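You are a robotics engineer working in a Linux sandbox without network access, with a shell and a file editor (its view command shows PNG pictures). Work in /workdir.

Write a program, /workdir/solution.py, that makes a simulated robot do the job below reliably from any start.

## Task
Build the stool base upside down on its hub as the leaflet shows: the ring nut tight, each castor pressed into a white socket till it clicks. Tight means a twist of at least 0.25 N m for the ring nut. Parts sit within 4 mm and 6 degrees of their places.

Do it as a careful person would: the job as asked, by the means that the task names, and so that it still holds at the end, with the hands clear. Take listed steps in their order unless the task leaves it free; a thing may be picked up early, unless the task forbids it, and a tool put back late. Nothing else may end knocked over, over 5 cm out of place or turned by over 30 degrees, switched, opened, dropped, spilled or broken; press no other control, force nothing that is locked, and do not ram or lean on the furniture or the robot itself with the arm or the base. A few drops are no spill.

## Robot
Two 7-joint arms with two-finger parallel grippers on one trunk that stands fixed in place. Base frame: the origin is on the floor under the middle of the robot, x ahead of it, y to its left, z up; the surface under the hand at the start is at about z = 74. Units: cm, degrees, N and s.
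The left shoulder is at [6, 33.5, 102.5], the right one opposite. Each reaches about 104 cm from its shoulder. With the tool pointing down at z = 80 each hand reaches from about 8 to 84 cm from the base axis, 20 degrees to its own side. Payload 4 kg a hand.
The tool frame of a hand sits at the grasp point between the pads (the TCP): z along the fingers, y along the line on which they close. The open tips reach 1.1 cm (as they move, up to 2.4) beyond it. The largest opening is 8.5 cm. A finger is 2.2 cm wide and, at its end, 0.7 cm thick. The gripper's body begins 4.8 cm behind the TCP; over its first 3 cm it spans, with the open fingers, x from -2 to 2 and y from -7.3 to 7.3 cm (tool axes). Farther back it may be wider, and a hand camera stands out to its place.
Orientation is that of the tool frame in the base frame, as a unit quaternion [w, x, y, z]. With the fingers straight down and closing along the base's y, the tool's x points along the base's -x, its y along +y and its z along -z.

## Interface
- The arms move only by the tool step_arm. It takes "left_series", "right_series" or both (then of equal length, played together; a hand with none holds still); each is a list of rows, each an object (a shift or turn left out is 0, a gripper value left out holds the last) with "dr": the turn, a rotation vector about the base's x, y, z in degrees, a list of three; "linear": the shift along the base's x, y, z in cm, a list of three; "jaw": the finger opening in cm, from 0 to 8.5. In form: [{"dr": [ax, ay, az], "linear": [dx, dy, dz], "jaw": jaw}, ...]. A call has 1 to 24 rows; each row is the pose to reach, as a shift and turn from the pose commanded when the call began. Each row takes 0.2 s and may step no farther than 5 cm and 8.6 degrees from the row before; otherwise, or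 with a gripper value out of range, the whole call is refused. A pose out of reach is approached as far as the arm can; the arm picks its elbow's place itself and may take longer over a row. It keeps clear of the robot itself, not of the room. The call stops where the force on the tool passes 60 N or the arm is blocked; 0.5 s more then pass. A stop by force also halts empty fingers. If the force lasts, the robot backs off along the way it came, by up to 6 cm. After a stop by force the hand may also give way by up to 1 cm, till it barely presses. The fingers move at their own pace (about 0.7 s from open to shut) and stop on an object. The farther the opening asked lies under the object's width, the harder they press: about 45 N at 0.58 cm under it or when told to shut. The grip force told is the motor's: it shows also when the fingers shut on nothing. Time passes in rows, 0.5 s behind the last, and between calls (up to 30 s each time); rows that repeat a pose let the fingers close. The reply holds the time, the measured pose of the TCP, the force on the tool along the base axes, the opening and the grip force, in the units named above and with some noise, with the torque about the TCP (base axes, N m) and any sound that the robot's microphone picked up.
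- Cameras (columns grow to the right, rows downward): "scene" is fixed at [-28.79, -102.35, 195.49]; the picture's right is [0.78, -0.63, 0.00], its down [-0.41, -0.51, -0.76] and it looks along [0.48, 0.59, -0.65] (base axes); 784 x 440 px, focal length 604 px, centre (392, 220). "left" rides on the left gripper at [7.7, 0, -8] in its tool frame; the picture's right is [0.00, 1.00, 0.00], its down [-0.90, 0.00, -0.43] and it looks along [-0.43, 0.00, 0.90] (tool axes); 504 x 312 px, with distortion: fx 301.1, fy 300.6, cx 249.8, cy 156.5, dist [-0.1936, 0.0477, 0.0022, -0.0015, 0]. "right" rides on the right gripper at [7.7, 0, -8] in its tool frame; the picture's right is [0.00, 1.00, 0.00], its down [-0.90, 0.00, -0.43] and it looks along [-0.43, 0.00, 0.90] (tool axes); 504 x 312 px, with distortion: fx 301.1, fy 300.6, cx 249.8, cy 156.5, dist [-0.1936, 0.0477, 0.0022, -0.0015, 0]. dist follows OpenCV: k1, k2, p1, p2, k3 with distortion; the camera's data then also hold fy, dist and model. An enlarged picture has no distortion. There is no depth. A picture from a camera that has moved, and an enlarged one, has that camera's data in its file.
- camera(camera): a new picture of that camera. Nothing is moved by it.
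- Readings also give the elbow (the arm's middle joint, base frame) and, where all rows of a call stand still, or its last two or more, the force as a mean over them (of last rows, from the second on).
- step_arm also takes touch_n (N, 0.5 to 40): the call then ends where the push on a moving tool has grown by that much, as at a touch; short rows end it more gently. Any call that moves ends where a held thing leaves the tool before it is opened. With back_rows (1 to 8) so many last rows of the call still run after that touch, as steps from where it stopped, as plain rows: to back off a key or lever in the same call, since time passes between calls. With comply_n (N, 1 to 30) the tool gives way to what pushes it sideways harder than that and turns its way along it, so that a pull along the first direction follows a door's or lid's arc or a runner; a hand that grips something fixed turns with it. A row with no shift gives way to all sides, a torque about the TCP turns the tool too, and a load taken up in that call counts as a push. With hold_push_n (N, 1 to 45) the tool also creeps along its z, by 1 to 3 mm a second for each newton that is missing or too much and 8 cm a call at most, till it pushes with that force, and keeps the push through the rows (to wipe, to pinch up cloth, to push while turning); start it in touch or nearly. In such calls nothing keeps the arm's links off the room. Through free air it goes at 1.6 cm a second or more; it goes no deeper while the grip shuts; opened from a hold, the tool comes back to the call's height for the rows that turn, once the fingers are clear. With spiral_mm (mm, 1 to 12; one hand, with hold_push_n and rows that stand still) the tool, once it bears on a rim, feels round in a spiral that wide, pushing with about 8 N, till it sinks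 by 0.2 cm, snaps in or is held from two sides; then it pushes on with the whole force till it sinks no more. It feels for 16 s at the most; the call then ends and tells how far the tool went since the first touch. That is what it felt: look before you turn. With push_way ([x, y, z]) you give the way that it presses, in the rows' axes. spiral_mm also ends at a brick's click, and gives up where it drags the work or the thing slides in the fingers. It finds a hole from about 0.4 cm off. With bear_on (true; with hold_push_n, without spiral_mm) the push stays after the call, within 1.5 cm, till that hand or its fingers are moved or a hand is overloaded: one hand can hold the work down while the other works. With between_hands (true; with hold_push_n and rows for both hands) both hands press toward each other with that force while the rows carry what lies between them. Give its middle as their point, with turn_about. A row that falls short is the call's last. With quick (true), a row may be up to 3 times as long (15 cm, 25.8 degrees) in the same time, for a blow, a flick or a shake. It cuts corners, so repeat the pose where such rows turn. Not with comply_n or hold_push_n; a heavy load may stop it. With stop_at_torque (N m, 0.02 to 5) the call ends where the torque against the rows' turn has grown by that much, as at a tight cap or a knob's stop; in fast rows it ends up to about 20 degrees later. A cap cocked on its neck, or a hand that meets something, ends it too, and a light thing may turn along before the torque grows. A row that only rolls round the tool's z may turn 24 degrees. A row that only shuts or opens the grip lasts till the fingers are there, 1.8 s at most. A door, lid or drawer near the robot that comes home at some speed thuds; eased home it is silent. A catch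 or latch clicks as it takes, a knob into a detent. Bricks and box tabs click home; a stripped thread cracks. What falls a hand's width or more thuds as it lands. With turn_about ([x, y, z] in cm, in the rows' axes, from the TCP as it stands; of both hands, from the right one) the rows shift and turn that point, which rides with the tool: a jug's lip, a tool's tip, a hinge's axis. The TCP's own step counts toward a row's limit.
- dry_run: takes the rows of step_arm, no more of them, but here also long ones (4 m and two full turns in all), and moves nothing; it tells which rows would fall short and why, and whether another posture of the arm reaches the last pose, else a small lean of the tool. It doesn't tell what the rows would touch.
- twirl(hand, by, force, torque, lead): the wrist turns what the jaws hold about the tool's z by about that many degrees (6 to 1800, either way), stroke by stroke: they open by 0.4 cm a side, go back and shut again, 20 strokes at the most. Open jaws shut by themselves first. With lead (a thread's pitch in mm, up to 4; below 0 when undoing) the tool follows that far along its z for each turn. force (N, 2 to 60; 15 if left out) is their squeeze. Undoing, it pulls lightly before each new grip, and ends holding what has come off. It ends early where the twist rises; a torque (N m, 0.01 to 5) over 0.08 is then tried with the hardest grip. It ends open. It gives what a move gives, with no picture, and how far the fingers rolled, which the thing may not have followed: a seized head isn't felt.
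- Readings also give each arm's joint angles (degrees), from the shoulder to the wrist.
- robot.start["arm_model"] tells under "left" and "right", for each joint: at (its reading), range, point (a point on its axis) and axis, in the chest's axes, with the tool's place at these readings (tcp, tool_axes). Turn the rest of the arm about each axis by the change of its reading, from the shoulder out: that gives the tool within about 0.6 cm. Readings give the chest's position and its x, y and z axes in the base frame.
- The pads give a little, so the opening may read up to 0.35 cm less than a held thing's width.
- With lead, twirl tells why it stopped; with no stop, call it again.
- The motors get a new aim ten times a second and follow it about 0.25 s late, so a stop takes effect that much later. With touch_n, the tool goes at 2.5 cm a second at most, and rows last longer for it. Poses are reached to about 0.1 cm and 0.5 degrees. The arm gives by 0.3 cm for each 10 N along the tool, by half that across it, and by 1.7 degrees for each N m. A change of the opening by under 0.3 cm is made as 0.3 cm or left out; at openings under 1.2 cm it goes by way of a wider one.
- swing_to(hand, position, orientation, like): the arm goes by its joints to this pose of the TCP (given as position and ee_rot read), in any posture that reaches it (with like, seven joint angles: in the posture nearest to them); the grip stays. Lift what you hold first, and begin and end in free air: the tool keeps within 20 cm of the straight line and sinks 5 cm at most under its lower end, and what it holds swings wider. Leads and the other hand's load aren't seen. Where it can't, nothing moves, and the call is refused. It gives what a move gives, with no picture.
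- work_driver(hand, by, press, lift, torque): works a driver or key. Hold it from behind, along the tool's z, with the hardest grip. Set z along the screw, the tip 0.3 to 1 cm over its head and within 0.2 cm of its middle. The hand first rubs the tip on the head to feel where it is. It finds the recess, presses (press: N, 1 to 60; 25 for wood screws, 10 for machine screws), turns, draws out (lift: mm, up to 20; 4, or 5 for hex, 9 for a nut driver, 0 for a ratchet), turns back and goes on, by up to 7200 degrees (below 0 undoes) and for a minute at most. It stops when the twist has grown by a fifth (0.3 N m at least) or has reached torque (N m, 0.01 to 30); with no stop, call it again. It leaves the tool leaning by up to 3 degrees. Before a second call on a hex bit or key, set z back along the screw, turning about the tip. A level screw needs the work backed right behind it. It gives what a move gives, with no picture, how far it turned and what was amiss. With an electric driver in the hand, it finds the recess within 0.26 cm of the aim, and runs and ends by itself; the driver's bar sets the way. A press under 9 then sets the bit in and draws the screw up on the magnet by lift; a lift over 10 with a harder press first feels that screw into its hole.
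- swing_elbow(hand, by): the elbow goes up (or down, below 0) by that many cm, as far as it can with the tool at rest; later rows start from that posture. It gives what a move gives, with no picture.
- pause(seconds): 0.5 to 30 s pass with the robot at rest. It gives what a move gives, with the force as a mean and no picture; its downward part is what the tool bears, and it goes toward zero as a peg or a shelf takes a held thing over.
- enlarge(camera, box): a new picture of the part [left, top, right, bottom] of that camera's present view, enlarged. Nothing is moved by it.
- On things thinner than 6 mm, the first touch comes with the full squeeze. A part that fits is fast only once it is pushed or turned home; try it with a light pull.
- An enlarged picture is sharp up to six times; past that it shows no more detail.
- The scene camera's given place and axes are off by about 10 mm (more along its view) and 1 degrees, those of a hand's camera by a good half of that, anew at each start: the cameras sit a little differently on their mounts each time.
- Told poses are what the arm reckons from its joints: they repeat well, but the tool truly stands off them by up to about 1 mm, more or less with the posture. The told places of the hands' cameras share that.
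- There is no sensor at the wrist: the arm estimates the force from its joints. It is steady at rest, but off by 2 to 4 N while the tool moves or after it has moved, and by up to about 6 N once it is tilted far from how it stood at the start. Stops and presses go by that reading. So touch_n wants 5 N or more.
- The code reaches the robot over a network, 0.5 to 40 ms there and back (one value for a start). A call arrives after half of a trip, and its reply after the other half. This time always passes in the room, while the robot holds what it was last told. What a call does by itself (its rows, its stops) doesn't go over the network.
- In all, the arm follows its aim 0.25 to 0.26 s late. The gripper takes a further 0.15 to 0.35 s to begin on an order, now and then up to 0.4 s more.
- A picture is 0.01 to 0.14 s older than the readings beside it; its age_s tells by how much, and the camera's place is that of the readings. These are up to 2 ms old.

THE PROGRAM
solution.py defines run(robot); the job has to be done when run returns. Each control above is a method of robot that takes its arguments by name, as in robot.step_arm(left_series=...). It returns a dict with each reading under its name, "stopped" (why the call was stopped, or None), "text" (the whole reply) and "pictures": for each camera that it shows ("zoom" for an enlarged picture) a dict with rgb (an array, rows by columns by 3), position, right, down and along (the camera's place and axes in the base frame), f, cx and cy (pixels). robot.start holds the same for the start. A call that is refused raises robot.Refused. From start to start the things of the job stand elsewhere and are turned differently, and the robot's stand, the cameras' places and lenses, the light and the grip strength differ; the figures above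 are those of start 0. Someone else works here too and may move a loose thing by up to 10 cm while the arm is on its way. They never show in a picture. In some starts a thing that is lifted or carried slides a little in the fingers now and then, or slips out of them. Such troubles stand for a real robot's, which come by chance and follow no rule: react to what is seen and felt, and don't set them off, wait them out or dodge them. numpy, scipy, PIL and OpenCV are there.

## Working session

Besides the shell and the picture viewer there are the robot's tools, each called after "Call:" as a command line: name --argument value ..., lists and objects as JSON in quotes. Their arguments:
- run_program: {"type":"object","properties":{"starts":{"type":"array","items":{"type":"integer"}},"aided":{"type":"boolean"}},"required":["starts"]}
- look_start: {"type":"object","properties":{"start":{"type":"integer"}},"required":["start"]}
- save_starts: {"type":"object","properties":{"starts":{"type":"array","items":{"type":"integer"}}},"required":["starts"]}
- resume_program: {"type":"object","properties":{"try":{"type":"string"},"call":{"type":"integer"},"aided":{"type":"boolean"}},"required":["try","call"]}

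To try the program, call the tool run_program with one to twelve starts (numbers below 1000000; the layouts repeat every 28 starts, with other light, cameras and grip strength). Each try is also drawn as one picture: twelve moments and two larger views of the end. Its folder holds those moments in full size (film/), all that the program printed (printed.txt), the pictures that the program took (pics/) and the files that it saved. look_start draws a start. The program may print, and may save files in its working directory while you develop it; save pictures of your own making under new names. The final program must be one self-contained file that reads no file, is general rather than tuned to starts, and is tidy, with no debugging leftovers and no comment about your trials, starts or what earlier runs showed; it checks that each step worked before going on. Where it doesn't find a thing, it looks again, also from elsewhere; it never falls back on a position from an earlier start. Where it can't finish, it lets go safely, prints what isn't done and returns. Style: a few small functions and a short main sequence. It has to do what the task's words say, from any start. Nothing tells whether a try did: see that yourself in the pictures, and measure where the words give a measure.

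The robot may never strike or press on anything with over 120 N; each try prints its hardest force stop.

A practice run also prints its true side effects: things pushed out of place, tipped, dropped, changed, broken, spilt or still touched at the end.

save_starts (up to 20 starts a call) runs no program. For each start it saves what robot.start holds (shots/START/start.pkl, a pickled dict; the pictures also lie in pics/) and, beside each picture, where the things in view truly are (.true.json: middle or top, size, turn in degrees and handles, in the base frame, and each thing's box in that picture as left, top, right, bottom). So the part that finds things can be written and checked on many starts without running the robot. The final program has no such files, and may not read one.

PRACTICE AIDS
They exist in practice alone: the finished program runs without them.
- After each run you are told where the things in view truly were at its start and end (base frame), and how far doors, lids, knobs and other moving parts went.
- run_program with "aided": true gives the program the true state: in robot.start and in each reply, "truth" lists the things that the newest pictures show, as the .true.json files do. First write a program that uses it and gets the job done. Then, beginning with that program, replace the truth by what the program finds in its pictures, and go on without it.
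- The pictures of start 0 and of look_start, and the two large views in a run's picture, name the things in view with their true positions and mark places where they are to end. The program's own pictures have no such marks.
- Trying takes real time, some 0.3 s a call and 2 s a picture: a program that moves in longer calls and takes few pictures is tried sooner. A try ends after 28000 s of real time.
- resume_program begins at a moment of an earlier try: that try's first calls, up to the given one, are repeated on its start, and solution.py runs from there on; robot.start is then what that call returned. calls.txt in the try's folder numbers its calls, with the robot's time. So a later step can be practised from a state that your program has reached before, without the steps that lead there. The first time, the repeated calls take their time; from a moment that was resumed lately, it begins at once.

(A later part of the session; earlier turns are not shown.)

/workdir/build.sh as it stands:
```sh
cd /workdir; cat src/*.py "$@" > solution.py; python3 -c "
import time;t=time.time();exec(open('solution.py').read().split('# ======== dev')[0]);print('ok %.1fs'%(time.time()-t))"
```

```bash
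cd /workdir; cat src/70_job.py dev/dbg.py; cat dev/lg.sh
```

```text
# ---------------------------------------------------------------- the job

YAWS = spin(Z, np.arange(0, 360, 15))
NUT_LOOSE, NUT_HOME = 2.73, 2.0     # heights of the ring nut's middle over the hub: on the thread's start, and on the plate
TWIST = 0.5                         # N m


def lower(hand, goal):
    """Lower the held part toward its goal till it bears on something; tells how far over the goal it is then."""
    hand.move(raised(goal @ inv(hand.held.in_hand), -0.25), 0.25, touch_n=10)
    return (hand.pose @ hand.held.in_hand - goal)[2, 3]


def insert(bench, hand, target, seats, height, slack=0.35):
    """Line the held part up and lower it into a seat, feeling round if it bears on the rim; gives that seat."""
    for attempt in range(3):
        goal = bench.line_up(hand, target, seats, height)
        if (left := lower(hand, goal)) > slack and attempt:
            hand.step([{}] * 2, hold_push_n=10, spiral_mm=3, push_way=[0, 0, -1])
            left = lower(hand, goal)
        if left < slack:
            return goal
        hand.move(raised(hand.pose, height), 0.5, touch_n=20)
    raise Trouble(f"the {hand.held.kind.name} wouldn't go in")


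def press(hand):
    """Press the held part straight down, harder and harder till it clicks, and ease off; tells whether it did."""
    rest, sunk, clicked = hand.force, np.zeros(3), False
    while not clicked and sunk[2] > -4.5 and (hand.force - rest)[2] < 46:
        shift = 0.015 * (hand.force - rest) * (1, 1, 0) - 0.3 * Z
        reply = hand.step([{"linear": shift.tolist()}])
        sunk, clicked = sunk + shift, "click" in reply["text"]
        if reply["stopped"]:
            return clicked
    hand.step([{"linear": (-sunk * k / 3).tolist()} for k in (1, 2, 3)])
    return clicked


def leave(bench, hand, goal):
    """Let go, lift the hand, and make sure that the part is seen where it belongs."""
    part = hand.held
    bench.let_go(hand)
    hand.reach(raised(hand.pose, HOVER), pace=2)
    hand.jaw(8.5)
    confirm(bench, hand, part, goal)


def confirm(bench, hand, part, goal):
    part.pose, part.fitted = goal, True
    seen = bench.inspect(part, bench.sight(hand, part.middle, part.shape.radius + 1.5), 0.5)
    if not seen or norm((part.pose - goal)[:3, 3]) > 0.35 or angle(part.pose[:3, 2], Z) > 5:
        part.fitted = False
        raise Trouble(f"the {part.kind.name} doesn't sit in its place")


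def vacant(places, parts):
    return [place for place in places if all(norm((part.pose - place)[:3, 3]) > 2 for part in parts)]


def clear_seats(bench):
    """Move aside what lies where the legs are to go."""
    for _ in range(8):
        blockers = bench.in_the_way(put(bench.hub @ SEATS, LEG.shape.skin), 2, *bench.loose(LEG))
        if not any(bench.set_aside(part) for part in blockers):
            return


def fit_leg(bench):
    clear_seats(bench)
    _, hand, _, _, seat = bench.fetch(LEG, np.array(vacant(bench.hub @ SEATS, bench.fitted(LEG))))
    leave(bench, hand, insert(bench, hand, Thing(HUB, bench.hub), inv(bench.hub) @ seat[None], 4.3))


def lay_plate(bench):
    hand = bench.fetch(PLATE, bench.hub @ YAWS).hand
    leave(bench, hand, insert(bench, hand, Thing(HUB, bench.hub), YAWS, 4))


def start_nut(bench):
    """Lay the ring nut on the thread, unless it is there; gives it."""
    for nut in bench.loose(NUT):
        if norm(nut.middle - put(bench.hub, (NUT_LOOSE + NUT_HOME) / 2 * Z)) < 0.7:
            return nut
    seats = raised(YAWS, NUT_LOOSE + 0.2)
    _, hand, nut, _, _ = bench.fetch(NUT, bench.hub @ seats)
    leave(bench, hand, raised(insert(bench, hand, Thing(HUB, bench.hub), seats, 2), -0.2))
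    nut.fitted = False
    return nut


def screw_nut(bench):
    nut = start_nut(bench)
    grips = tool_pose(put(bench.hub, (NUT_LOOSE + 1.4) * Z), np.arange(0, 360, 30))
    _, hand, T = min(((effort, hand, T) for hand in bench.hands for effort, T in zip(hand.effort(grips), grips)), key=lambda way: way[0])
    bench.go(hand, raised(T, 4), 4)
    hand.jaw(7.6)
    hand.reach(T, 0.15, pace=0.5, touch_n=12)
    tight = "torque" in str(hand.call("twirl", hand=hand.name, by=1800, force=15, torque=TWIST, lead=2.5)["stopped"])
    hand.reach(raised(hand.pose, HOVER), pace=2)
    hand.jaw(8.5)
    seen, _ = track(NUT.shape, nut.pose, bench.sight(hand, nut.middle, 5), bench.things(nut), (0.1, 0.1, 0.4, 2, 2, 20))
    confirm(bench, hand, nut, pose(put(bench.hub, NUT_HOME * Z), turn_between(pose(), seen) * Z))
    if not tight:
        nut.fitted = False
        raise Trouble("the ring nut isn't tight")


def fit_socket(bench):
    legs = [leg for leg in bench.fitted(LEG) if vacant([leg.pose @ pose(BOSS)], bench.fitted(SOCKET))]
    leg, seats = max(legs, key=lambda leg: leg.middle[0]), pose(BOSS + Z) @ YAWS
    hand = bench.fetch(SOCKET, leg.pose @ seats).hand
    leave(bench, hand, raised(insert(bench, hand, leg, seats, 1.8, 0.45), -1))


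def fit_castor(bench):
    sockets = [socket for socket in bench.fitted(SOCKET) if vacant([socket.pose], bench.fitted(CASTOR))]
    socket, seats = max(sockets, key=lambda socket: socket.middle[0]), raised(YAWS, 0.41)
    hand = bench.fetch(CASTOR, socket.pose @ seats).hand
    goal = insert(bench, hand, socket, seats, 2.7, 0.9)
    if not press(hand):
        print("no click")
    leave(bench, hand, goal)


def persist(bench, step):
    """Do a step; after a trouble, sort things out and try again."""
    for attempt in range(8):
        try:
            if attempt:
                bench.recover()
            return step(bench)
        except Trouble as trouble:
            print(f"{step.__name__}: {trouble}")
    raise Trouble(f"{step.__name__} failed time and again")


def run(robot):
    bench = Bench(robot)
    persist(bench, Bench.survey)
    for kind, step in ((LEG, fit_leg), (PLATE, lay_plate), (NUT, screw_nut), (SOCKET, fit_socket), (CASTOR, fit_castor)):
        while len(bench.fitted(kind)) < kind.count:
            persist(bench, step)
    for hand in bench.hands:
        hand.travel(hand.post, bench.things() + bench.bounds)


# ======== development aids (not part of the final program)
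import time as _time, sys as _sys, traceback as _tb, pickle as _pk
np.set_printoptions(precision=2, suppress=True, linewidth=200)
_D = dict(n=0, t=0.0, t0=_time.time(), pic=0)
def _say(*a): print('[%d %.0fs %.0f]' % (_D['n'], _D['t'], _time.time() - _D['t0']), *a, flush=True)
def _nm(shape): return next((k.name for k in KINDS if k.shape is shape), 'hub' if shape is HUB else 'other')
def _ps(T): return '%s r%s' % (T[:3, 3], turn_between(pose(), T).round(1))
_LOG = open('log.txt', 'w')
def _log(*a): print('[%d %.0fs %.0f]' % (_D['n'], _D['t'], _time.time() - _D['t0']), *a, file=_LOG, flush=True)
_call = Hand.call
def _dcall(self, control, **k):
    try: r = _call(self, control, **k)
    except Trouble as e: _log('REFUSED', self.joints.round(), np.round(k.get('like', 0)), bool(self.held)); raise
    _D['n'] += 1; _D['t'] = r.get('time_s', _D['t'])
    if _sys._getframe(2).f_code.co_name == 'press' and len(k.get(self.name + '_series')) == 1: _D['F'] = self.force
    if control not in ('enlarge', 'pause'):
        o = {a: b for a, b in k.items() if not a.endswith('series') and a not in ('position', 'orientation', 'like', 'hand')}
        rows = k.get(self.name + '_series', [])
        extra = [l for l in r['text'].split('\n') if l.strip() and ('click' in l or not l.startswith(('left_', 'right_', 'chest', 'time_s', 'stops so', 'stopped'))) and 'joints allow' not in l] + [str(r['stopped'] or '')[:150]]
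        _log(self.name[0], control[:5], len(rows), {a: np.round(b, 2).tolist() for a, b in rows[-1].items()} if rows else '', o or '', '->', self.pose[:3, 3], 'g', self.gap, 'F', self.force, 'q', self.joints.round().astype(int) if control == 'swing_to' else '', ' | '.join(extra)[:500])
    return r
Hand.call = _dcall
_vinit = View.__init__
def _dvinit(self, hand, tiles):
    _vinit(self, hand, tiles); _D['n'] += len(tiles); self.n = _D['n']
    _pk.dump(dict(hand=hand.name, pose=hand.pose, gap=hand.gap, mount=hand.mount, tiles=[{**t, 'rgb': cv2.imencode('.jpg', t['rgb'], [1, 96])[1]} for t in tiles]), open('view%04d.pkl' % self.n, 'wb'))
View.__init__ = _dvinit
_FITS = open('fits.pkl', 'wb')
def _logfit(_fit):
  def f(shape, T, views, others=(), *a, **k):
    R, s = _fit(shape, T, views, others, *a, **k)
    who = _sys._getframe(1).f_code.co_name
    if who not in ('polish', 'pads_seen', '<listcomp>', '<genexpr>', 'track'):
        _log('  ' + _fit.__name__, who, _nm(shape), [v.n for v in views], 'sup %.2f' % s, 'moved', put(R, shape.middle) - put(T, shape.middle), turn_between(T, R).round(1))
        _pk.dump(dict(n=_D['n'], who=who, name=_nm(shape), T0=T, T=R, sup=s, views=[(v.n, v.camera) for v in views], args=(a, k),
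                      others=[(_nm(o), P) for o, P in others or ()]), _FITS); _FITS.flush()
    return R, s
  return f
fit, track = _logfit(fit), _logfit(track)
def _wrap(cls, name, after):
    f = getattr(cls, name) if cls else globals()[name]
    def g(*a, **k):
        t = _time.time(); r = f(*a, **k); after(r, _time.time() - t, *a, **k); return r
    setattr(cls, name, g) if cls else globals().__setitem__(name, g)
def _state(b): 
    _pk.dump(dict(hub=b.hub, mounts=[h.mount for h in b.hands], posts=[h.post for h in b.hands], held=[b.parts.index(h.held) if h.held else None for h in b.hands],
                  parts=[{**{a: v for a, v in vars(p).items() if a not in ('kind', 'shape')}, 'kind': p.kind.name} for p in b.parts]), open('state%04d.pkl' % _D['n'], 'wb'))
_wrap(Bench, 'survey', lambda r, t, b: (_say('survey', _ps(b.hub), [len(b.loose(k)) for k in KINDS]), _state(b)))
_wrap(Bench, 'spot', lambda r, t, b, kind, *a: _log('spot', kind.name, '%.0fs' % t, [(p.middle, int(angle(p.pose[:3, 2], Z))) for p in b.loose(kind)]))
_wrap(Bench, 'plan', lambda r, t, b, part, start, goals: _sys._getframe(2).f_code.co_name == 'fetch' and _log('plan', part.kind.name, part.middle, len(goals), '%.1fs' % t, r and ('%.1f' % r.cost, r.hand.name, r.goal[:3, 3], 'lean %.0f %.0f' % tuple(angle((P @ r.grip.pose)[:3, 2], -Z) for P in (part.pose, r.goal)))))
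_wrap(Bench, 'set_aside', lambda r, t, b, part, *a: (_say if r else _log)('aside', part.kind.name, r and r.goal[:3, 3]))
_wrap(Bench, 'look_for', lambda r, t, b, kind, near: _say('look_for', kind.name, near))
_wrap(Bench, 'line_up', lambda r, t, b, hand, *a: (_log('lined up', hand.held.kind.name, _ps(r)), _state(b)))
_wrap(Bench, 'let_go', lambda r, t, b, hand: _state(b))
_wrap(None, 'press', lambda r, t, hand: _say('press', r, _D['F']))
_wrap(None, 'with_stem', lambda r, t, T, *a: _log('  stem', r[1], turn_between(T, r[0]).round()))
_wrap(None, 'lower', lambda r, t, hand, *a, **k: (_say if r > 0.35 else _log)('lower', hand.held.kind.name, hand.name[0], '%.2f' % r, hand.force))
_fetch = Bench.fetch
def _dfetch(b, *a): _state(b); _log('FETCH', a[0].name); return _fetch(b, *a)
Bench.fetch = _dfetch
_print = print
def print(*a, **k):
    if not k: _print('[%d %.0fs]' % (_D['n'], _D['t']), *a, flush=True); _log('TROUBLE', *a)
    else: _print(*a, **k)
_BENCH = []
_binit = Bench.__init__
def _dbinit(b, robot):
    _BENCH.append(b)
    if robot.start.get('time_s', 0) > 0:
        folder, n = open('/workdir/dev/resume.txt').read().split()
        robot.start = {**_pk.load(open('/workdir/shots/%s/start.pkl' % folder.split('start')[1], 'rb')), **{k: v for k, v in robot.start.items() if k != 'pictures'}}
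        _binit(b, robot); S = _pk.load(open('/workdir/runs/%s/state%04d.pkl' % (folder, int(n)), 'rb')); b.set_hub(S['hub']); _D['n'] = int(n)
        for d in S['parts']:
            p = Part(next(k for k in KINDS if k.name == d['kind']), d['pose']); vars(p).update({k: v for k, v in d.items() if k != 'kind'}); b.parts.append(p)
        for h, m, post, held in zip(b.hands, S['mounts'], S['posts'], S['held']): h.mount, h.post, h.held = m, post, None if held is None else b.parts[held]
        Bench.survey = lambda b: None
    else: _binit(b, robot)
Bench.__init__ = _dbinit
_run = run
def run(robot):
    try: _run(robot)
    except BaseException: print(' '.join('%s:%d' % (f.name, f.lineno) for f in _tb.extract_tb(_sys.exc_info()[2])), repr(_sys.exc_info()[1]))
    _say('end', [len(_BENCH[0].fitted(k)) for k in KINDS]); _state(_BENCH[0]); import resource; _log('cpu', resource.getrusage(0)[:3])
# lg.sh run from to : condensed log
awk -v a=$2 -v b=$3 '{n=substr($1,2)+0} n>=a && n<=b' /workdir/runs/$1*/log.txt | sed -e "s/'linear': //; s/'dr': //; s/stopped in row/ROW/; s/: the force on the tool changed.*got/ touch/; s/ [0-9]*\] / /; s/step_ //; s/  */ /g" | cut -c1-${4:-230}
```

```bash
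cd /workdir; bash build.sh dev/dbg.py; free -m; nproc; df -h /workdir | tail -1; du -sh runs; ls runs | tail -5
```

```text
ok 3.9s
               total        used        free      shared  buff/cache   available
Mem:            3984         364        3524          13         318        3619
Swap:              0           0           0
2
/dev/vda        252G  2.2G   79G   3% /
656M	runs
016_start2
017_start2
018_start2
019_start2
020_start2
```

Call:
run_program --starts '[0,1,2,3,4,5,6,7]' --aided true

```text
start 0: the program ran to its end; ended at 2251 s after 1700 calls; force stops 0; side effects: none; picture: runs/021_start0/film.png
truly, at the start (base frame, cm): stool leg middle [50.0, 33.4, 76.8], turned 82.0 degrees; white socket middle [69.7, -15.7, 76.1], turned -155.0 degrees; stool leg middle [56.3, 39.8, 77.8], turned 90.0 degrees; white socket middle [75.4, -22.8, 76.1], turned 99.0 degrees; stool leg middle [62.4, 39.8, 77.8], turned 90.0 degrees; white socket middle [71.6, -29.5, 76.1], turned 0.0 degrees; stool leg middle [76.3, 36.5, 76.8], turned 156.0 degrees; white socket middle [74.6, -41.0, 75.2], turned 146.0 degrees; stool leg middle [84.2, -9.0, 76.8], turned -50.0 degrees; white socket middle [78.0, -31.8, 76.1], turned 65.0 degrees; clamp plate middle [54.5, -17.8, 75.4], turned -90.0 degrees; stool castor middle [53.2, -44.0, 76.0], turned 79.0 degrees; stool castor middle [53.2, -21.2, 77.9], turned -116.0 degrees; stool castor middle [67.2, -10.5, 76.9], turned 118.0 degrees; stool castor middle [58.8, -28.2, 78.4], turned 0.0 degrees; stool castor middle [66.5, -30.5, 77.0], turned 87.0 degrees
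truly, at the end (base frame, cm): stool leg middle [71.3, 18.0, 78.4], turned 71.0 degrees; white socket middle [73.6, 24.9, 80.5], turned 160.0 degrees; stool leg middle [57.4, 0.8, 78.9], turned -149.0 degrees; white socket middle [52.5, 18.4, 81.2], turned -155.0 degrees; stool leg middle [58.1, 14.1, 78.9], turned 143.0 degrees; white socket middle [51.4, -2.9, 81.2], turned 103.0 degrees; stool leg middle [79.1, 6.6, 78.4], turned -1.0 degrees; white socket middle [86.2, 6.4, 80.5], turned 125.0 degrees; stool leg middle [70.7, -4.3, 78.4], turned -73.0 degrees; white socket middle [72.8, -11.2, 80.5], turned 77.0 degrees; clamp plate middle [67.5, 7.0, 79.6], turned 164.0 degrees; stool castor middle [53.1, 17.3, 83.8], turned -65.0 degrees; stool castor middle [85.4, 7.3, 83.1], turned 134.0 degrees; stool castor middle [52.2, -2.0, 83.8], turned 52.0 degrees; stool castor middle [74.4, 25.8, 83.2], turned 56.0 degrees; stool castor middle [72.7, -12.4, 83.1], turned -102.0 degrees
[106 174s 303] survey [67.49  6.99 78.99] r[0. 0. 0.] [1, 1, 5, 5, 5]
[168 270s] fit_leg: the left hand was stopped: stopped in row 4 (left hand): the held thing left the tool; the commanded pose is now the measured one
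[190 310s 466] look_for leg [56.33 39.96 94.25]
[203 332s] fit_leg: the left hand was stopped: stopped in row 7 (left hand): the held thing left the tool; the commanded pose is now the measured one
[226 373s 533] look_for leg [56.13 39.3  84.39]
[342 511s 744] aside leg [58.47 19.46 78.96]
[356 527s] fit_leg: the left hand was stopped: stopped in row 6 (left hand): the held thing left the tool; the commanded pose is now the measured one
[379 568s 806] look_for leg [58.41 28.11 81.63]
[450 666s 936] aside leg [58.47 36.5  78.96]
[519 748s 1053] aside castor [52.49  4.17 75.85]
[632 935s] screw_nut: the ring nut isn't tight
[927 1317s 2077] press False [-2.8  3.  -1. ]
[927 1317s] no click
[989 1387s 2235] press False [-1.2 -0.5  1.8]
[989 1387s] no click
[1025 1428s] fit_castor: the castor can't be brought to its place as it is held
[1081 1503s 2465] press False [-0.4  0.9  4.3]
[1081 1503s] no click
[1146 1565s 2636] press False [-1.3 -3.1 49.6]
[1146 1565s] no click
[1179 1622s 2749] aside castor [ 58.51 -11.22  75.85]
[1229 1679s 2900] press False [-2.1 -3.5 49.4]
[1229 1679s] no click
[1240 1686s] fit_castor: the castor doesn't sit in its place
[1275 1724s 2991] lower castor r 2.48 [ 0.2 -0.1  0.2]
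[1295 1742s 3038] lower castor r 2.37 [0.  0.4 0.3]
[1297 1762s 3150] lower castor r 0.55 [ 1.1 -0.4  2.3]
[1314 1774s 3218] press False [-0.3 -0.9 44.5]
[1314 1774s] no click
[1325 1783s] fit_castor: the castor doesn't sit in its place
[1365 1829s] fit_castor: the castor's stem can't be made out
[1402 1895s 3386] look_for castor [58.46 28.02 79.55]
[1443 1944s 3461] lower castor l 2.22 [ 0.1 -1.3  1.1]
[1469 1963s 3507] lower castor l 2.21 [-1.  -0.2  2.5]
[1471 1967s 3530] lower castor l 0.41 [-3.2 -1.7 12.4]
[1488 1980s 3595] press False [-3.  -1.4 46.3]
[1488 1980s] no click
[1502 1987s] fit_castor: the castor doesn't sit in its place
[1542 2032s] fit_castor: the castor's stem can't be made out
[1579 2104s 3780] look_for castor [58.42 27.97 80.13]
[1616 2152s] fit_castor: the castor's stem can't be made out
[1681 2237s 4063] press False [ 0.   0.  45.7]
[1681 2237s] no click
[1698 2251s 4091] end [1, 1, 5, 5, 5]

start 1: the program ran to its end; ended at 1705 s after 1203 calls; force stops 0; side effects: none; picture: runs/021_start1/film.png
truly, at the start (base frame, cm): stool leg middle [50.2, 44.8, 77.8], turned 90.0 degrees; white socket middle [78.6, -13.6, 76.1], turned -70.0 degrees; stool leg middle [56.3, 44.8, 77.8], turned 90.0 degrees; white socket middle [71.6, -15.7, 76.1], turned 69.0 degrees; stool leg middle [62.4, 44.8, 77.8], turned 90.0 degrees; white socket middle [83.1, -13.5, 76.1], turned -175.0 degrees; stool leg middle [84.5, 25.9, 76.8], turned -90.0 degrees; white socket middle [77.7, -37.4, 75.2], turned 62.0 degrees; stool leg middle [78.1, 47.1, 76.8], turned 30.0 degrees; white socket middle [76.5, -32.4, 76.1], turned 171.0 degrees; clamp plate middle [53.0, -14.5, 75.4], turned -8.0 degrees; stool castor middle [45.5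, -35.7, 76.0], turned 44.0 degrees; stool castor middle [60.1, -25.9, 76.9], turned -13.0 degrees; stool castor middle [62.3, -2.9, 76.9], turned -70.0 degrees; stool castor middle [68.7, -22.5, 76.9], turned -94.0 degrees; stool castor middle [65.1, -37.0, 76.0], turned -124.0 degrees
truly, at the end (base frame, cm): stool leg middle [58.1, 19.1, 78.4], turned 143.0 degrees; stool leg middle [57.8, 5.2, 78.4], turned -145.0 degrees; white socket middle [51.9, 1.1, 80.5], turned -167.0 degrees; stool leg middle [71.3, 23.2, 78.4], turned 71.0 degrees; stool leg middle [70.9, 0.8, 78.4], turned -73.0 degrees; white socket middle [52.5, 23.5, 80.5], turned 134.0 degrees; stool leg middle [79.3, 11.8, 78.4], turned -1.0 degrees; white socket middle [73.0, -6.1, 80.5], turned -145.0 degrees; clamp plate middle [67.5, 12.1, 79.4], turned 78.0 degrees; stool castor middle [45.5, -35.7, 76.0], turned 44.0 degrees; stool castor middle [52.2, 24.7, 83.1], turned 98.0 degrees; stool castor middle [85.7, 10.9, 83.1], turned -135.0 degrees; stool castor middle [72.1, -5.3, 83.1], turned 138.0 degrees; stool castor middle [72.6, 29.5, 83.1], turned -154.0 degrees; ring nut middle [67.5, 12.0, 80.9], turned 120.0 degrees; slotted hub middle [67.5, 12.0, 78.4], turned -91.0 degrees
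[106 174s 323] survey [67.5  12.   78.97] r[ 0.  0. -0.] [1, 1, 5, 4, 5]
[319 438s 710] aside leg [67.03 33.   78.94]
[486 684s] screw_nut: the ring nut doesn't sit in its place
[790 1102s 1893] press False [-2.   0.   5.2]
[790 1102s] no click
[826 1149s] fit_castor: the castor's stem can't be made out
[864 1216s] fit_castor: the castor's stem can't be made out
[926 1311s 2233] press False [ 0.7 -1.7  7.3]
[926 1311s] no click
[1002 1391s 2436] press False [-0.3 -2.   6.9]
[1002 1391s] no click
[1028 1434s] fit_castor: the right arm's swing was stopped: stopped (right hand): the held thing left the tool; the commanded pose is now the measured one
[1051 1476s 2581] look_for castor [ 59.   -11.92  95.83]
[1058 1507s 2619] aside castor [55.5  -9.   76.74]
[1147 1619s 2877] press False [ 0.  -2.9  5.5]
[1147 1619s] no click
[1180 1665s 2943] look_for castor [67.5  12.   78.97]
[1180 1665s] fit_castor: no castor could be picked up
[1182 1674s] fit_castor: no castor could be picked up
[1184 1679s] fit_castor: no castor could be picked up
[1186 1684s] fit_castor: no castor could be picked up
[1188 1690s] fit_castor: no castor could be picked up
[1190 1695s] fit_castor: no castor could be picked up
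[1192 1700s] fit_castor: no castor could be picked up
[1194 1705s] fit_castor: no castor could be picked up
[1194 1705s] run:1578 run:1493 persist:1485 Trouble('fit_castor failed time and again')
[1194 1705s 2996] end [1, 1, 5, 4, 5]

start 2: the program ran to its end; ended at 2286 s after 1607 calls; force stops 0; side effects: none; picture: runs/021_start2/film.png
truly, at the start (base frame, cm): stool leg middle [50.6, 30.2, 76.8], turned 86.0 degrees; white socket middle [59.8, -34.9, 76.1], turned -95.0 degrees; stool leg middle [56.3, 34.8, 77.8], turned 90.0 degrees; white socket middle [63.7, -34.8, 76.1], turned -73.0 degrees; stool leg middle [62.4, 34.8, 77.8], turned 90.0 degrees; white socket middle [82.2, -34.6, 76.1], turned 33.0 degrees; stool leg middle [68.5, 34.8, 77.8], turned 90.0 degrees; white socket middle [47.9, -45.6, 75.2], turned -170.0 degrees; stool leg middle [83.0, 29.7, 76.8], turned 120.0 degrees; white socket middle [72.4, -48.9, 75.2], turned 168.0 degrees; clamp plate middle [50.3, -19.0, 75.4], turned -83.0 degrees; stool castor middle [61.1, -12.5, 76.9], turned -32.0 degrees; stool castor middle [53.1, -34.8, 77.8], turned 126.0 degrees; stool castor middle [58.1, -48.1, 76.0], turned -3.0 degrees; stool castor middle [65.6, -29.2, 76.9], turned 108.0 degrees; stool castor middle [77.7, -47.7, 76.0], turned 71.0 degrees
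truly, at the end (base frame, cm): stool leg middle [70.6, 12.9, 78.4], turned 71.0 degrees; white socket middle [51.7, 13.2, 80.5], turned 55.0 degrees; stool leg middle [78.5, 1.6, 78.4], turned 0.0 degrees; white socket middle [51.2, -8.8, 81.2], turned 141.0 degrees; stool leg middle [57.1, -4.8, 78.8], turned -146.0 degrees; white socket middle [85.7, 1.6, 80.5], turned 73.0 degrees; stool leg middle [57.4, 8.9, 78.4], turned 143.0 degrees; stool leg middle [70.3, -9.4, 78.4], turned -72.0 degrees; clamp plate middle [66.8, 1.8, 79.5], turned -40.0 degrees; stool castor middle [72.4, 18.7, 83.1], turned -122.0 degrees; stool castor middle [52.1, 14.4, 83.1], turned 70.0 degrees; stool castor middle [72.4, -17.4, 83.1], turned -101.0 degrees; stool castor middle [84.9, 0.7, 83.1], turned -134.0 degrees; stool castor middle [51.7, -9.8, 83.9], turned -69.0 degrees; ring nut middle [66.8, 1.8, 81.0], turned -104.0 degrees
[106 194s 313] survey [67.46  2.16 79.02] r[0.  0.  0.6] [1, 1, 5, 5, 5]
[299 418s] fit_leg: the leg doesn't sit in its place
[373 496s 753] aside leg [58.25 14.55 78.99]
[536 729s] screw_nut: the ring nut isn't tight
[827 1110s 1826] press False [-2.3  0.3  2.5]
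[827 1110s] no click
[864 1167s 1912] aside castor [ 58.66 -16.13  75.88]
[916 1235s 2026] press False [-3.2 -0.7  1. ]
[916 1235s] no click
[949 1289s 2090] aside castor [ 58.66 -16.13  75.88]
[1000 1358s 2247] press False [-2.8 -1.1 45.1]
[1000 1358s] no click
[1025 1398s] fit_castor: the right arm's swing was stopped: stopped (right hand): the held thing left the tool; the commanded pose is now the measured one
[1048 1432s 2366] look_for castor [ 70.07 -28.88  98.27]
[1066 1479s 2431] aside castor [58.25 20.27 75.88]
[1095 1527s 2491] look_for castor [58.32 23.06 78.3 ]
[1144 1588s 2643] press False [-0.7  1.2 44.4]
[1144 1588s] no click
[1164 1617s 2714] aside castor [ 58.66 -21.73  75.88]
[1187 1643s] fit_castor: the castor's stem can't be made out
[1213 1703s] fit_castor: the left arm's swing was stopped: stopped (left hand): the held thing left the tool; the commanded pose is now the measured one
[1236 1738s 2889] look_for castor [ 56.08 -15.28  97.44]
[1255 1782s 2957] aside castor [ 58.66 -16.13  75.88]
[1283 1841s 3023] look_for castor [ 58.65 -18.91  78.77]
[1296 1872s] fit_castor: the right hand was stopped: stopped in row 5 (right hand): the held thing left the tool; the commanded pose is now the measured one
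[1319 1908s 3110] look_for castor [ 58.59 -19.33  95.48]
[1367 1970s 3260] press False [-1.3 -1.4 46.2]
[1367 1970s] no click
[1378 1978s] fit_castor: the castor doesn't sit in its place
[1430 2033s 3420] press False [-2.7 -2.1 48.2]
[1430 2033s] no click
[1441 2041s] fit_castor: the castor doesn't sit in its place
[1487 2122s] fit_castor: the castor's stem can't be made out
[1524 2195s 3625] look_for castor [ 58.66 -18.89  80.05]
[1588 2271s 3813] press False [-0.6  0.2 44.7]
[1588 2271s] no click
[1602 2286s 3836] end [1, 1, 5, 5, 5]

start 3: the program ran to its end; ended at 4393 s after 1939 calls; force stops 0; side effects: none; picture: runs/021_start3/film.png
truly, at the start (base frame, cm): stool leg middle [50.2, 34.8, 77.8], turned 90.0 degrees; white socket middle [67.7, -22.4, 76.1], turned -1.0 degrees; stool leg middle [56.3, 34.8, 77.8], turned 90.0 degrees; white socket middle [73.2, -22.2, 76.1], turned 102.0 degrees; stool leg middle [62.4, 34.8, 77.8], turned 90.0 degrees; white socket middle [68.7, -27.1, 76.1], turned -97.0 degrees; stool leg middle [81.0, 14.3, 76.8], turned -135.0 degrees; white socket middle [79.5, -41.6, 76.1], turned -6.0 degrees; stool leg middle [73.8, 35.4, 77.8], turned 76.0 degrees; white socket middle [63.6, -15.9, 76.1], turned -63.0 degrees; clamp plate middle [54.5, -22.8, 75.4], turned -90.0 degrees; stool castor middle [61.4, -9.5, 76.9], turned -12.0 degrees; stool castor middle [56.3, -32.0, 77.8], turned -63.0 degrees; stool castor middle [67.2, -46.5, 76.0], turned -171.0 degrees; stool castor middle [81.2, -33.2, 76.9], turned 58.0 degrees; stool castor middle [64.8, -35.5, 76.9], turned -29.0 degrees
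truly, at the end (base frame, cm): stool leg middle [58.1, 9.2, 78.4], turned 143.0 degrees; white socket middle [73.7, 19.9, 80.5], turned 117.0 degrees; stool leg middle [71.4, 13.1, 78.4], turned 71.0 degrees; white socket middle [58.4, 23.0, 76.1], turned -31.0 degrees; stool leg middle [57.8, -4.7, 78.4], turned -145.0 degrees; white socket middle [68.7, -27.1, 76.1], turned -97.0 degrees; stool leg middle [70.9, -9.3, 78.4], turned -73.0 degrees; white socket middle [79.5, -41.6, 76.1], turned -6.0 degrees; stool leg middle [79.3, 1.8, 78.4], turned -1.0 degrees; white socket middle [86.5, 1.7, 80.5], turned -1.0 degrees; clamp plate middle [67.5, 2.0, 79.4], turned -144.0 degrees; stool castor middle [61.4, -9.5, 76.9], turned -12.0 degrees; stool castor middle [56.3, -32.0, 77.8], turned -63.0 degrees; stool castor middle [67.2, -46.5, 76.0], turned -171.0 degrees; stool castor middle [81.2, -33.2, 76.9], turned 58.0 degrees; stool castor middle [64.8, -35.5, 76.9], turned -29.0 degrees
]
[1118 2019s] fit_socket: no socket could be picked up
[1141 2090s 4568] aside socket [58.43 22.98 76.89]
[1161 2156s 4727] aside socket [58.43 22.98 76.89]
[1181 2219s 4887] aside socket [58.43 22.98 76.89]
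[1201 2278s 5055] aside socket [58.43 22.98 76.89]
[1221 2339s 5221] aside socket [58.43 22.98 76.89]
[1241 2399s 5395] aside socket [58.43 22.98 76.89]
[1261 2458s 5564] aside socket [58.43 22.98 76.89]
[1281 2513s 5730] aside socket [58.43 22.98 76.89]
[1281 2513s] fit_socket: no socket could be picked up
[1304 2572s 5902] aside socket [58.43 22.98 76.89]
[1324 2626s 6064] aside socket [58.43 22.98 76.89]
[1344 2680s 6238] aside socket [58.43 22.98 76.89]
[1364 2741s 6410] aside socket [58.43 22.98 76.89]
[1384 2796s 6577] aside socket [58.43 22.98 76.89]
[1404 2852s 6751] aside socket [58.43 22.98 76.89]
[1424 2906s 6921] aside socket [58.43 22.98 76.89]
[1444 2964s 7089] aside socket [58.43 22.98 76.89]
[1444 2964s] fit_socket: no socket could be picked up
[1467 3027s 7259] aside socket [58.43 22.98 76.89]
[1487 3083s 7428] aside socket [58.43 22.98 76.89]
[1507 3141s 7589] aside socket [58.43 22.98 76.89]
[1527 3202s 7757] aside socket [58.43 22.98 76.89]
[1548 3260s 7920] aside socket [58.43 22.98 76.89]
[1568 3314s 8067] aside socket [58.43 22.98 76.89]
[1588 3373s 8225] aside socket [58.43 22.98 76.89]
[1608 3436s 8406] aside socket [58.43 22.98 76.89]
[1608 3436s] fit_socket: no socket could be picked up
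[1631 3506s 8593] aside socket [58.43 22.98 76.89]
[1651 3569s 8769] aside socket [58.43 22.98 76.89]
[1672 3628s 8941] aside socket [58.43 22.98 76.89]
[1692 3695s 9124] aside socket [58.43 22.98 76.89]
[1712 3755s 9297] aside socket [58.43 22.98 76.89]
[1732 3818s 9458] aside socket [58.43 22.98 76.89]
[1752 3873s 9604] aside socket [58.43 22.98 76.89]
[1773 3938s 9751] aside socket [58.43 22.98 76.89]
[1773 3938s] fit_socket: no socket could be picked up
[1796 4003s 9892] aside socket [58.43 22.98 76.89]
[1816 4057s 10021] aside socket [58.43 22.98 76.89]
[1836 4116s 10156] aside socket [58.43 22.98 76.89]
[1856 4172s 10280] aside socket [58.43 22.98 76.89]
[1876 4226s 10405] aside socket [58.43 22.98 76.89]
[1896 4279s 10529] aside socket [58.43 22.98 76.89]
[1916 4337s 10663] aside socket [58.43 22.98 76.89]
[1936 4393s 10790] aside socket [58.43 22.98 76.89]
[1936 4393s] fit_socket: no socket could be picked up
[1936 4393s] run:1578 run:1493 persist:1485 Trouble('fit_socket failed time and again')
[1936 4393s 10790] end [1, 1, 5, 0, 1]

start 4: the program ran to its end; ended at 2363 s after 1598 calls; force stops 0; side effects: none; picture: runs/021_start4/film.png
truly, at the start (base frame, cm): stool leg middle [47.7, 30.6, 77.4], turned 66.0 degrees; white socket middle [78.2, -33.4, 76.1], turned -119.0 degrees; stool leg middle [56.3, 29.8, 77.8], turned 90.0 degrees; white socket middle [76.5, -25.5, 76.1], turned 34.0 degrees; stool leg middle [63.6, 24.1, 76.8], turned -103.0 degrees; white socket middle [84.2, -27.4, 76.1], turned -139.0 degrees; stool leg middle [84.7, 21.2, 76.8], turned 72.0 degrees; white socket middle [77.8, -44.5, 76.1], turned -10.0 degrees; stool leg middle [74.6, 29.8, 77.8], turned 90.0 degrees; white socket middle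 [83.0, -46.1, 76.1], turned -156.0 degrees; clamp plate middle [54.5, -27.8, 75.4], turned -90.0 degrees; stool castor middle [51.8, -52.4, 77.2], turned -170.0 degrees; stool castor middle [46.4, -51.5, 76.0], turned 48.0 degrees; stool castor middle [66.3, -51.0, 76.1], turned -122.0 degrees; stool castor middle [58.8, -38.2, 78.4], turned 0.0 degrees; stool castor middle [45.9, -37.8, 76.0], turned -111.0 degrees
truly, at the end (base frame, cm): stool leg middle [58.0, -9.9, 78.4], turned -144.0 degrees; white socket middle [78.2, -33.4, 76.1], turned -119.0 degrees; stool leg middle [57.9, 4.0, 78.4], turned 144.0 degrees; white socket middle [58.5, 17.9, 76.1], turned 23.0 degrees; stool leg middle [71.1, 8.3, 78.4], turned 72.0 degrees; white socket middle [84.2, -27.4, 76.1], turned -139.0 degrees; stool leg middle [84.7, 21.2, 76.8], turned 72.0 degrees; white socket middle [77.8, -44.5, 76.1], turned -10.0 degrees; stool leg middle [79.3, -3.0, 78.4], turned 0.0 degrees; white socket middle [83.0, -46.1, 76.1], turned -156.0 degrees; clamp plate middle [54.5, -27.8, 75.4], turned -90.0 degrees; stool castor middle [51.8, -52.4, 77.2], turned -170.0 degrees; stool castor middle [46.4, -51.5, 76.0], turned 48.0 degrees; stool castor middle [66.3, -51.0, 76.1], turned -122.0 degrees; stool castor middle [58.8, -38.2, 78.4], turned 0.0 degrees; stool castor middle [45.9, -37.8, 76.0], turned -111.0 degrees
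.97 76.93]
[781 1159s 1533] aside socket [58.53 17.97 76.93]
[781 1159s] fit_leg: no leg could be picked up
[804 1198s 1579] aside socket [58.53 17.97 76.93]
[824 1223s 1610] aside socket [58.53 17.97 76.93]
[844 1250s 1644] aside socket [58.53 17.97 76.93]
[864 1279s 1685] aside socket [58.53 17.97 76.93]
[884 1303s 1720] aside socket [58.53 17.97 76.93]
[904 1339s 1761] aside socket [58.53 17.97 76.93]
[924 1371s 1803] aside socket [58.53 17.97 76.93]
[944 1395s 1834] aside socket [58.53 17.97 76.93]
[944 1395s] fit_leg: no leg could be picked up
[967 1423s 1868] aside socket [58.53 17.97 76.93]
[987 1448s 1900] aside socket [58.53 17.97 76.93]
[1008 1475s 1931] aside socket [58.53 17.97 76.93]
[1028 1506s 1968] aside socket [58.53 17.97 76.93]
[1048 1540s 1998] aside socket [58.53 17.97 76.93]
[1068 1574s 2027] aside socket [58.53 17.97 76.93]
[1088 1614s 2060] aside socket [58.53 17.97 76.93]
[1108 1644s 2086] aside socket [58.53 17.97 76.93]
[1108 1644s] fit_leg: no leg could be picked up
[1131 1679s 2120] aside socket [58.53 17.97 76.93]
[1151 1705s 2152] aside socket [58.53 17.97 76.93]
[1171 1734s 2187] aside socket [58.53 17.97 76.93]
[1191 1764s 2228] aside socket [58.53 17.97 76.93]
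[1211 1795s 2266] aside socket [58.53 17.97 76.93]
[1231 1819s 2301] aside socket [58.53 17.97 76.93]
[1251 1852s 2341] aside socket [58.53 17.97 76.93]
[1271 1876s 2371] aside socket [58.53 17.97 76.93]
[1271 1876s] fit_leg: no leg could be picked up
[1295 1912s 2409] aside socket [58.53 17.97 76.93]
[1315 1940s 2439] aside socket [58.53 17.97 76.93]
[1335 1970s 2473] aside socket [58.53 17.97 76.93]
[1355 2000s 2510] aside socket [58.53 17.97 76.93]
[1375 2025s 2544] aside socket [58.53 17.97 76.93]
[1395 2053s 2582] aside socket [58.53 17.97 76.93]
[1415 2089s 2623] aside socket [58.53 17.97 76.93]
[1435 2115s 2656] aside socket [58.53 17.97 76.93]
[1435 2115s] fit_leg: no leg could be picked up
[1458 2154s 2706] aside socket [58.53 17.97 76.93]
[1478 2182s 2743] aside socket [58.53 17.97 76.93]
[1498 2214s 2782] aside socket [58.53 17.97 76.93]
[1518 2241s 2817] aside socket [58.53 17.97 76.93]
[1538 2272s 2856] aside socket [58.53 17.97 76.93]
[1558 2300s 2893] aside socket [58.53 17.97 76.93]
[1578 2329s 2930] aside socket [58.53 17.97 76.93]
[1598 2363s 2972] aside socket [58.53 17.97 76.93]
[1598 2363s] fit_leg: no leg could be picked up
[1598 2363s] run:1578 run:1493 persist:1485 Trouble('fit_leg failed time and again')
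[1598 2363s 2972] end [0, 0, 4, 0, 0]

start 5: the program ran to its end; ended at 2605 s after 1784 calls; force stops 0; side effects: none; picture: runs/021_start5/film.png
truly, at the start (base frame, cm): stool leg middle [49.3, 20.6, 76.8], turned 94.0 degrees; white socket middle [73.2, -28.5, 76.1], turned -90.0 degrees; stool leg middle [56.3, 29.8, 77.8], turned 90.0 degrees; white socket middle [78.0, -34.7, 76.1], turned -123.0 degrees; stool leg middle [62.4, 29.8, 77.8], turned 90.0 degrees; white socket middle [83.8, -40.2, 76.1], turned 150.0 degrees; stool leg middle [82.2, 6.7, 76.8], turned -47.0 degrees; white socket middle [82.7, -53.1, 75.2], turned 135.0 degrees; stool leg middle [73.9, 26.3, 76.8], turned 147.0 degrees; white socket middle [75.6, -50.5, 74.9], turned 8.0 degrees; clamp plate middle [51.5, -26.1, 75.4], turned 90.0 degrees; stool castor middle [60.8, -52.8, 76.0], turned 26.0 degrees; stool castor middle [63.2, -16.1, 76.9], turned 49.0 degrees; stool castor middle [70.3, -43.7, 76.9], turned 101.0 degrees; stool castor middle [61.2, -37.9, 76.9], turned 94.0 degrees; stool castor middle [54.4, -50.9, 76.1], turned -85.0 degrees
truly, at the end (base frame, cm): stool leg middle [79.3, -3.1, 78.4], turned -1.0 degrees; white socket middle [73.1, -21.1, 80.5], turned -151.0 degrees; stool leg middle [57.9, -9.8, 78.4], turned -145.0 degrees; white socket middle [86.5, -3.3, 80.5], turned -111.0 degrees; stool leg middle [58.1, 4.1, 78.4], turned 143.0 degrees; white socket middle [52.0, -13.9, 80.5], turned -77.0 degrees; stool leg middle [71.0, -14.2, 78.4], turned -73.0 degrees; white socket middle [73.7, 15.1, 80.5], turned -159.0 degrees; stool leg middle [71.3, 8.3, 78.4], turned 71.0 degrees; white socket middle [75.6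, -50.5, 74.9], turned 8.0 degrees; clamp plate middle [67.6, -2.9, 79.4], turned 155.0 degrees; stool castor middle [53.9, -27.0, 76.9], turned 174.0 degrees; stool castor middle [63.3, -15.9, 77.0], turned 54.0 degrees; stool castor middle [54.2, -2.9, 76.9], turned -173.0 degrees; stool castor middle [65.4, -25.5, 76.9], turned -125.0 degrees; stool castor middle [58.5, 16.8, 76.9], turned 96.0 degrees
70 1536s 2329] aside castor [ 61.56 -26.9   76.87]
[1090 1562s 2365] aside castor [ 61.56 -26.9   76.87]
[1110 1588s 2400] aside castor [ 61.56 -26.9   76.87]
[1130 1623s 2440] aside castor [ 61.56 -26.9   76.87]
[1150 1659s 2485] aside castor [ 61.56 -26.9   76.87]
[1170 1686s 2522] aside castor [ 61.56 -26.9   76.87]
[1190 1712s 2558] aside castor [ 61.56 -26.9   76.87]
[1190 1712s] fit_socket: no socket could be picked up
[1213 1744s 2601] aside castor [ 61.56 -26.9   76.87]
[1222 1751s 2613] aside castor [ 61.56 -26.9   76.87]
[1230 1763s 2628] aside castor [ 62.12 -28.3   75.96]
[1249 1794s 2664] aside castor [ 61.56 -26.9   76.87]
[1269 1821s 2706] aside castor [ 61.56 -26.9   76.87]
[1289 1847s 2747] aside castor [ 61.56 -26.9   76.87]
[1309 1873s 2784] aside castor [ 61.56 -26.9   76.87]
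[1329 1907s 2828] aside castor [ 61.56 -26.9   76.87]
[1329 1907s] fit_socket: no socket could be picked up
[1352 1948s 2877] aside castor [ 61.56 -26.9   76.87]
[1372 1975s 2915] aside castor [ 61.56 -26.9   76.87]
[1392 2000s 2950] aside castor [ 61.56 -26.9   76.87]
[1412 2027s 2985] aside castor [ 61.56 -26.9   76.87]
[1430 2047s] fit_socket: the right hand was stopped: stopped in row 1 (right hand): the held thing left the tool; the commanded pose is now the measured one
[1453 2084s 3067] look_for castor [ 64.57 -26.88  97.23]
[1471 2124s 3114] aside castor [ 62.04 -28.35  77.75]
[1499 2171s 3172] look_for castor [ 64.56 -26.92  79.37]
[1499 2171s 3172] aside castor [ 63.15 -29.33  75.96]
[1518 2213s 3222] aside castor [ 65.95 -24.47  75.96]
[1538 2247s 3264] aside castor [ 62.12 -28.3   75.96]
[1558 2273s 3295] aside castor [ 62.12 -28.3   75.96]
[1578 2300s 3327] aside castor [ 62.12 -28.3   75.96]
[1598 2327s 3363] aside castor [ 62.12 -28.3   75.96]
[1618 2352s 3398] aside castor [ 62.12 -28.3   75.96]
[1618 2352s] fit_socket: no socket could be picked up
[1641 2391s 3447] aside castor [ 65.95 -24.47  75.96]
[1662 2418s 3480] aside castor [ 65.95 -24.47  75.96]
[1682 2451s 3522] aside castor [ 62.12 -28.3   75.96]
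[1702 2485s 3568] aside castor [ 65.95 -24.47  75.96]
[1722 2512s 3601] aside castor [ 65.95 -24.47  75.96]
[1742 2545s 3644] aside castor [ 62.12 -28.3   75.96]
[1762 2578s 3687] aside castor [ 65.95 -24.47  75.96]
[1783 2605s 3724] aside castor [ 65.95 -24.47  75.96]
[1783 2605s] fit_socket: no socket could be picked up
[1783 2605s] run:1578 run:1493 persist:1485 Trouble('fit_socket failed time and again')
[1783 2605s 3724] end [1, 1, 5, 0, 4]

start 6: the program ran to its end; ended at 1834 s after 1293 calls; force stops 0; side effects: none; picture: runs/021_start6/film.png
truly, at the start (base frame, cm): stool leg middle [50.2, 44.8, 77.8], turned 90.0 degrees; white socket middle [76.7, -12.3, 76.1], turned 129.0 degrees; stool leg middle [56.3, 44.8, 77.8], turned 90.0 degrees; white socket middle [73.5, -20.3, 76.1], turned -28.0 degrees; stool leg middle [62.4, 44.8, 77.8], turned 90.0 degrees; white socket middle [68.7, -24.5, 76.1], turned 135.0 degrees; stool leg middle [81.1, 23.9, 76.8], turned -75.0 degrees; white socket middle [63.8, -7.9, 76.1], turned -91.0 degrees; stool leg middle [75.7, 42.7, 76.8], turned 132.0 degrees; white socket middle [78.7, -31.9, 76.1], turned -94.0 degrees; clamp plate middle [55.4, -12.2, 75.4], turned -88.0 degrees; stool castor middle [59.6, -39.9, 77.2], turned 56.0 degrees; stool castor middle [51.8, -23.2, 78.4], turned 0.0 degrees; stool castor middle [72.1, -30.3, 77.2], turned -148.0 degrees; stool castor middle [58.8, -23.2, 78.4], turned 0.0 degrees; stool castor middle [66.6, -35.2, 76.1], turned -146.0 degrees
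truly, at the end (base frame, cm): stool leg middle [58.2, 19.1, 78.4], turned 143.0 degrees; white socket middle [73.8, 30.0, 80.5], turned -136.0 degrees; stool leg middle [57.8, 5.3, 78.4], turned -145.0 degrees; white socket middle [52.5, 23.4, 80.5], turned -24.0 degrees; stool leg middle [71.4, 23.2, 78.4], turned 71.0 degrees; white socket middle [73.4, -6.1, 80.5], turned -154.0 degrees; stool leg middle [79.3, 11.8, 78.4], turned -1.0 degrees; white socket middle [86.6, 11.7, 80.5], turned -9.0 degrees; stool leg middle [71.1, 0.8, 78.4], turned -72.0 degrees; clamp plate middle [67.5, 12.1, 79.4], turned -33.0 degrees; stool castor middle [72.3, -5.5, 83.1], turned 150.0 degrees; stool castor middle [50.8, 0.6, 83.1], turned -156.0 degrees; stool castor middle [72.9, 29.1, 83.1], turned -137.0 degrees; stool castor middle [87.7, 11.4, 83.1], turned -16.0 degrees; stool castor middle [51.3, 23.6, 83.1], turned 173.0 degrees; ring nut middle [67.5, 12.0, 80.9], turned 31.0 degrees
[106 172s 265] survey [67.55 11.98 79.02] r[0.  0.  0.3] [1, 1, 5, 5, 5]
[322 447s 660] aside leg [58.45 24.42 78.99]
[488 696s] screw_nut: the ring nut isn't tight
[774 1054s] fit_castor: the castor's stem can't be made out
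[832 1140s 1881] press False [-4.9  0.7  4.5]
[832 1140s] no click
[893 1219s 2030] press False [-2.7  0.   0.5]
[893 1219s] no click
[921 1250s] fit_castor: the right arm's swing was stopped: stopped (right hand): the held thing left the tool; the commanded pose is now the measured one
[944 1287s 2105] look_for castor [ 67.71 -13.66  99.71]
[951 1308s 2133] aside castor [ 58.66 -12.05  76.79]
[970 1348s 2199] aside castor [ 58.66 -11.86  75.88]
[1024 1421s 2357] press False [-4.6  0.6  4.8]
[1024 1421s] no click
[1057 1472s 2433] aside castor [58.66 -6.26 75.88]
[1085 1530s 2499] look_for castor [58.68 -9.09 78.35]
[1137 1589s 2636] press False [-3.6 -0.7 -0.1]
[1137 1589s] no click
[1169 1637s 2714] aside castor [ 58.66 -11.86  75.88]
[1199 1701s 2792] look_for castor [58.69 -9.01 79.76]
[1217 1746s 2855] aside castor [ 58.66 -11.86  75.88]
[1272 1815s 3013] press False [-6.2  2.9 52.6]
[1272 1815s] no click
[1289 1834s 3042] end [1, 1, 5, 5, 5]

start 7: the program ran to its end; ended at 1706 s after 1283 calls; force stops 0; side effects: none; picture: runs/021_start7/film.png
truly, at the start (base frame, cm): stool leg middle [50.2, 44.8, 77.8], turned 90.0 degrees; white socket middle [78.7, -19.2, 76.1], turned -83.0 degrees; stool leg middle [56.3, 44.8, 77.8], turned 90.0 degrees; white socket middle [71.5, -20.9, 76.1], turned -154.0 degrees; stool leg middle [62.4, 44.8, 77.8], turned 90.0 degrees; white socket middle [82.9, -23.7, 76.1], turned 156.0 degrees; stool leg middle [81.4, 35.4, 76.8], turned -106.0 degrees; white socket middle [82.1, -32.7, 76.1], turned 72.0 degrees; stool leg middle [68.8, 37.9, 76.8], turned 88.0 degrees; white socket middle [66.5, -42.2, 74.9], turned 110.0 degrees; clamp plate middle [54.5, -12.8, 75.4], turned -90.0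 degrees; stool castor middle [53.8, -37.8, 76.0], turned -174.0 degrees; stool castor middle [63.5, -45.1, 76.0], turned 119.0 degrees; stool castor middle [58.8, -30.5, 78.4], turned 0.0 degrees; stool castor middle [63.4, -23.2, 76.9], turned 139.0 degrees; stool castor middle [66.4, -36.9, 77.2], turned 176.0 degrees
truly, at the end (base frame, cm): stool leg middle [58.1, 19.2, 78.4], turned 143.0 degrees; stool leg middle [57.8, 5.3, 78.4], turned -145.0 degrees; white socket middle [73.3, -6.0, 80.5], turned -114.0 degrees; stool leg middle [71.4, 23.2, 78.4], turned 71.0 degrees; stool leg middle [79.3, 11.9, 78.4], turned 0.0 degrees; white socket middle [52.0, 1.2, 80.5], turned 175.0 degrees; stool leg middle [71.0, 0.8, 78.4], turned -72.0 degrees; white socket middle [52.4, 23.5, 80.5], turned -64.0 degrees; clamp plate middle [67.5, 12.1, 79.4], turned 163.0 degrees; stool castor middle [73.0, -7.2, 83.1], turned -100.0 degrees; stool castor middle [85.3, 11.4, 83.1], turned -163.0 degrees; stool castor middle [74.6, 30.8, 83.2], turned 42.0 degrees; stool castor middle [51.2, 23.7, 83.1], turned 171.0 degrees; stool castor middle [50.7, 1.3, 83.1], turned 175.0 degrees; ring nut middle [67.5, 12.0, 80.9], turned 166.0 degrees
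[106 172s 293] survey [67.45 12.07 79.03] r[0. 0. 0.] [1, 1, 5, 5, 5]
[249 352s] fit_leg: the leg doesn't sit in its place
[303 398s] fit_leg: the leg doesn't sit in its place
[426 547s 838] aside leg [58.43 24.54 79.  ]
[589 810s] screw_nut: the ring nut isn't tight
[614 872s] screw_nut: the ring nut doesn't sit in its place
[639 917s] screw_nut: the ring nut doesn't sit in its place
[867 1220s 1967] aside castor [61.26 -8.94 75.89]
[956 1333s 2166] press False [-1.   0.9  1.4]
[956 1333s] no click
[1037 1418s 2372] press False [-1.9 -1.6 -1. ]
[1037 1418s] no click
[1095 1481s 2518] press False [-2.  -0.1 -0.4]
[1095 1481s] no click
[1157 1544s 2670] press False [ 0.3 -2.1  1.3]
[1157 1544s] no click
[1178 1572s 2724] aside castor [ 59.95 -11.53  76.8 ]
[1197 1613s 2789] aside castor [ 58.46 -11.74  75.89]
[1255 1687s 2955] press False [-0.4  2.3 44.1]
[1255 1687s] no click
[1272 1706s 2986] end [1, 1, 5, 5, 5]
```

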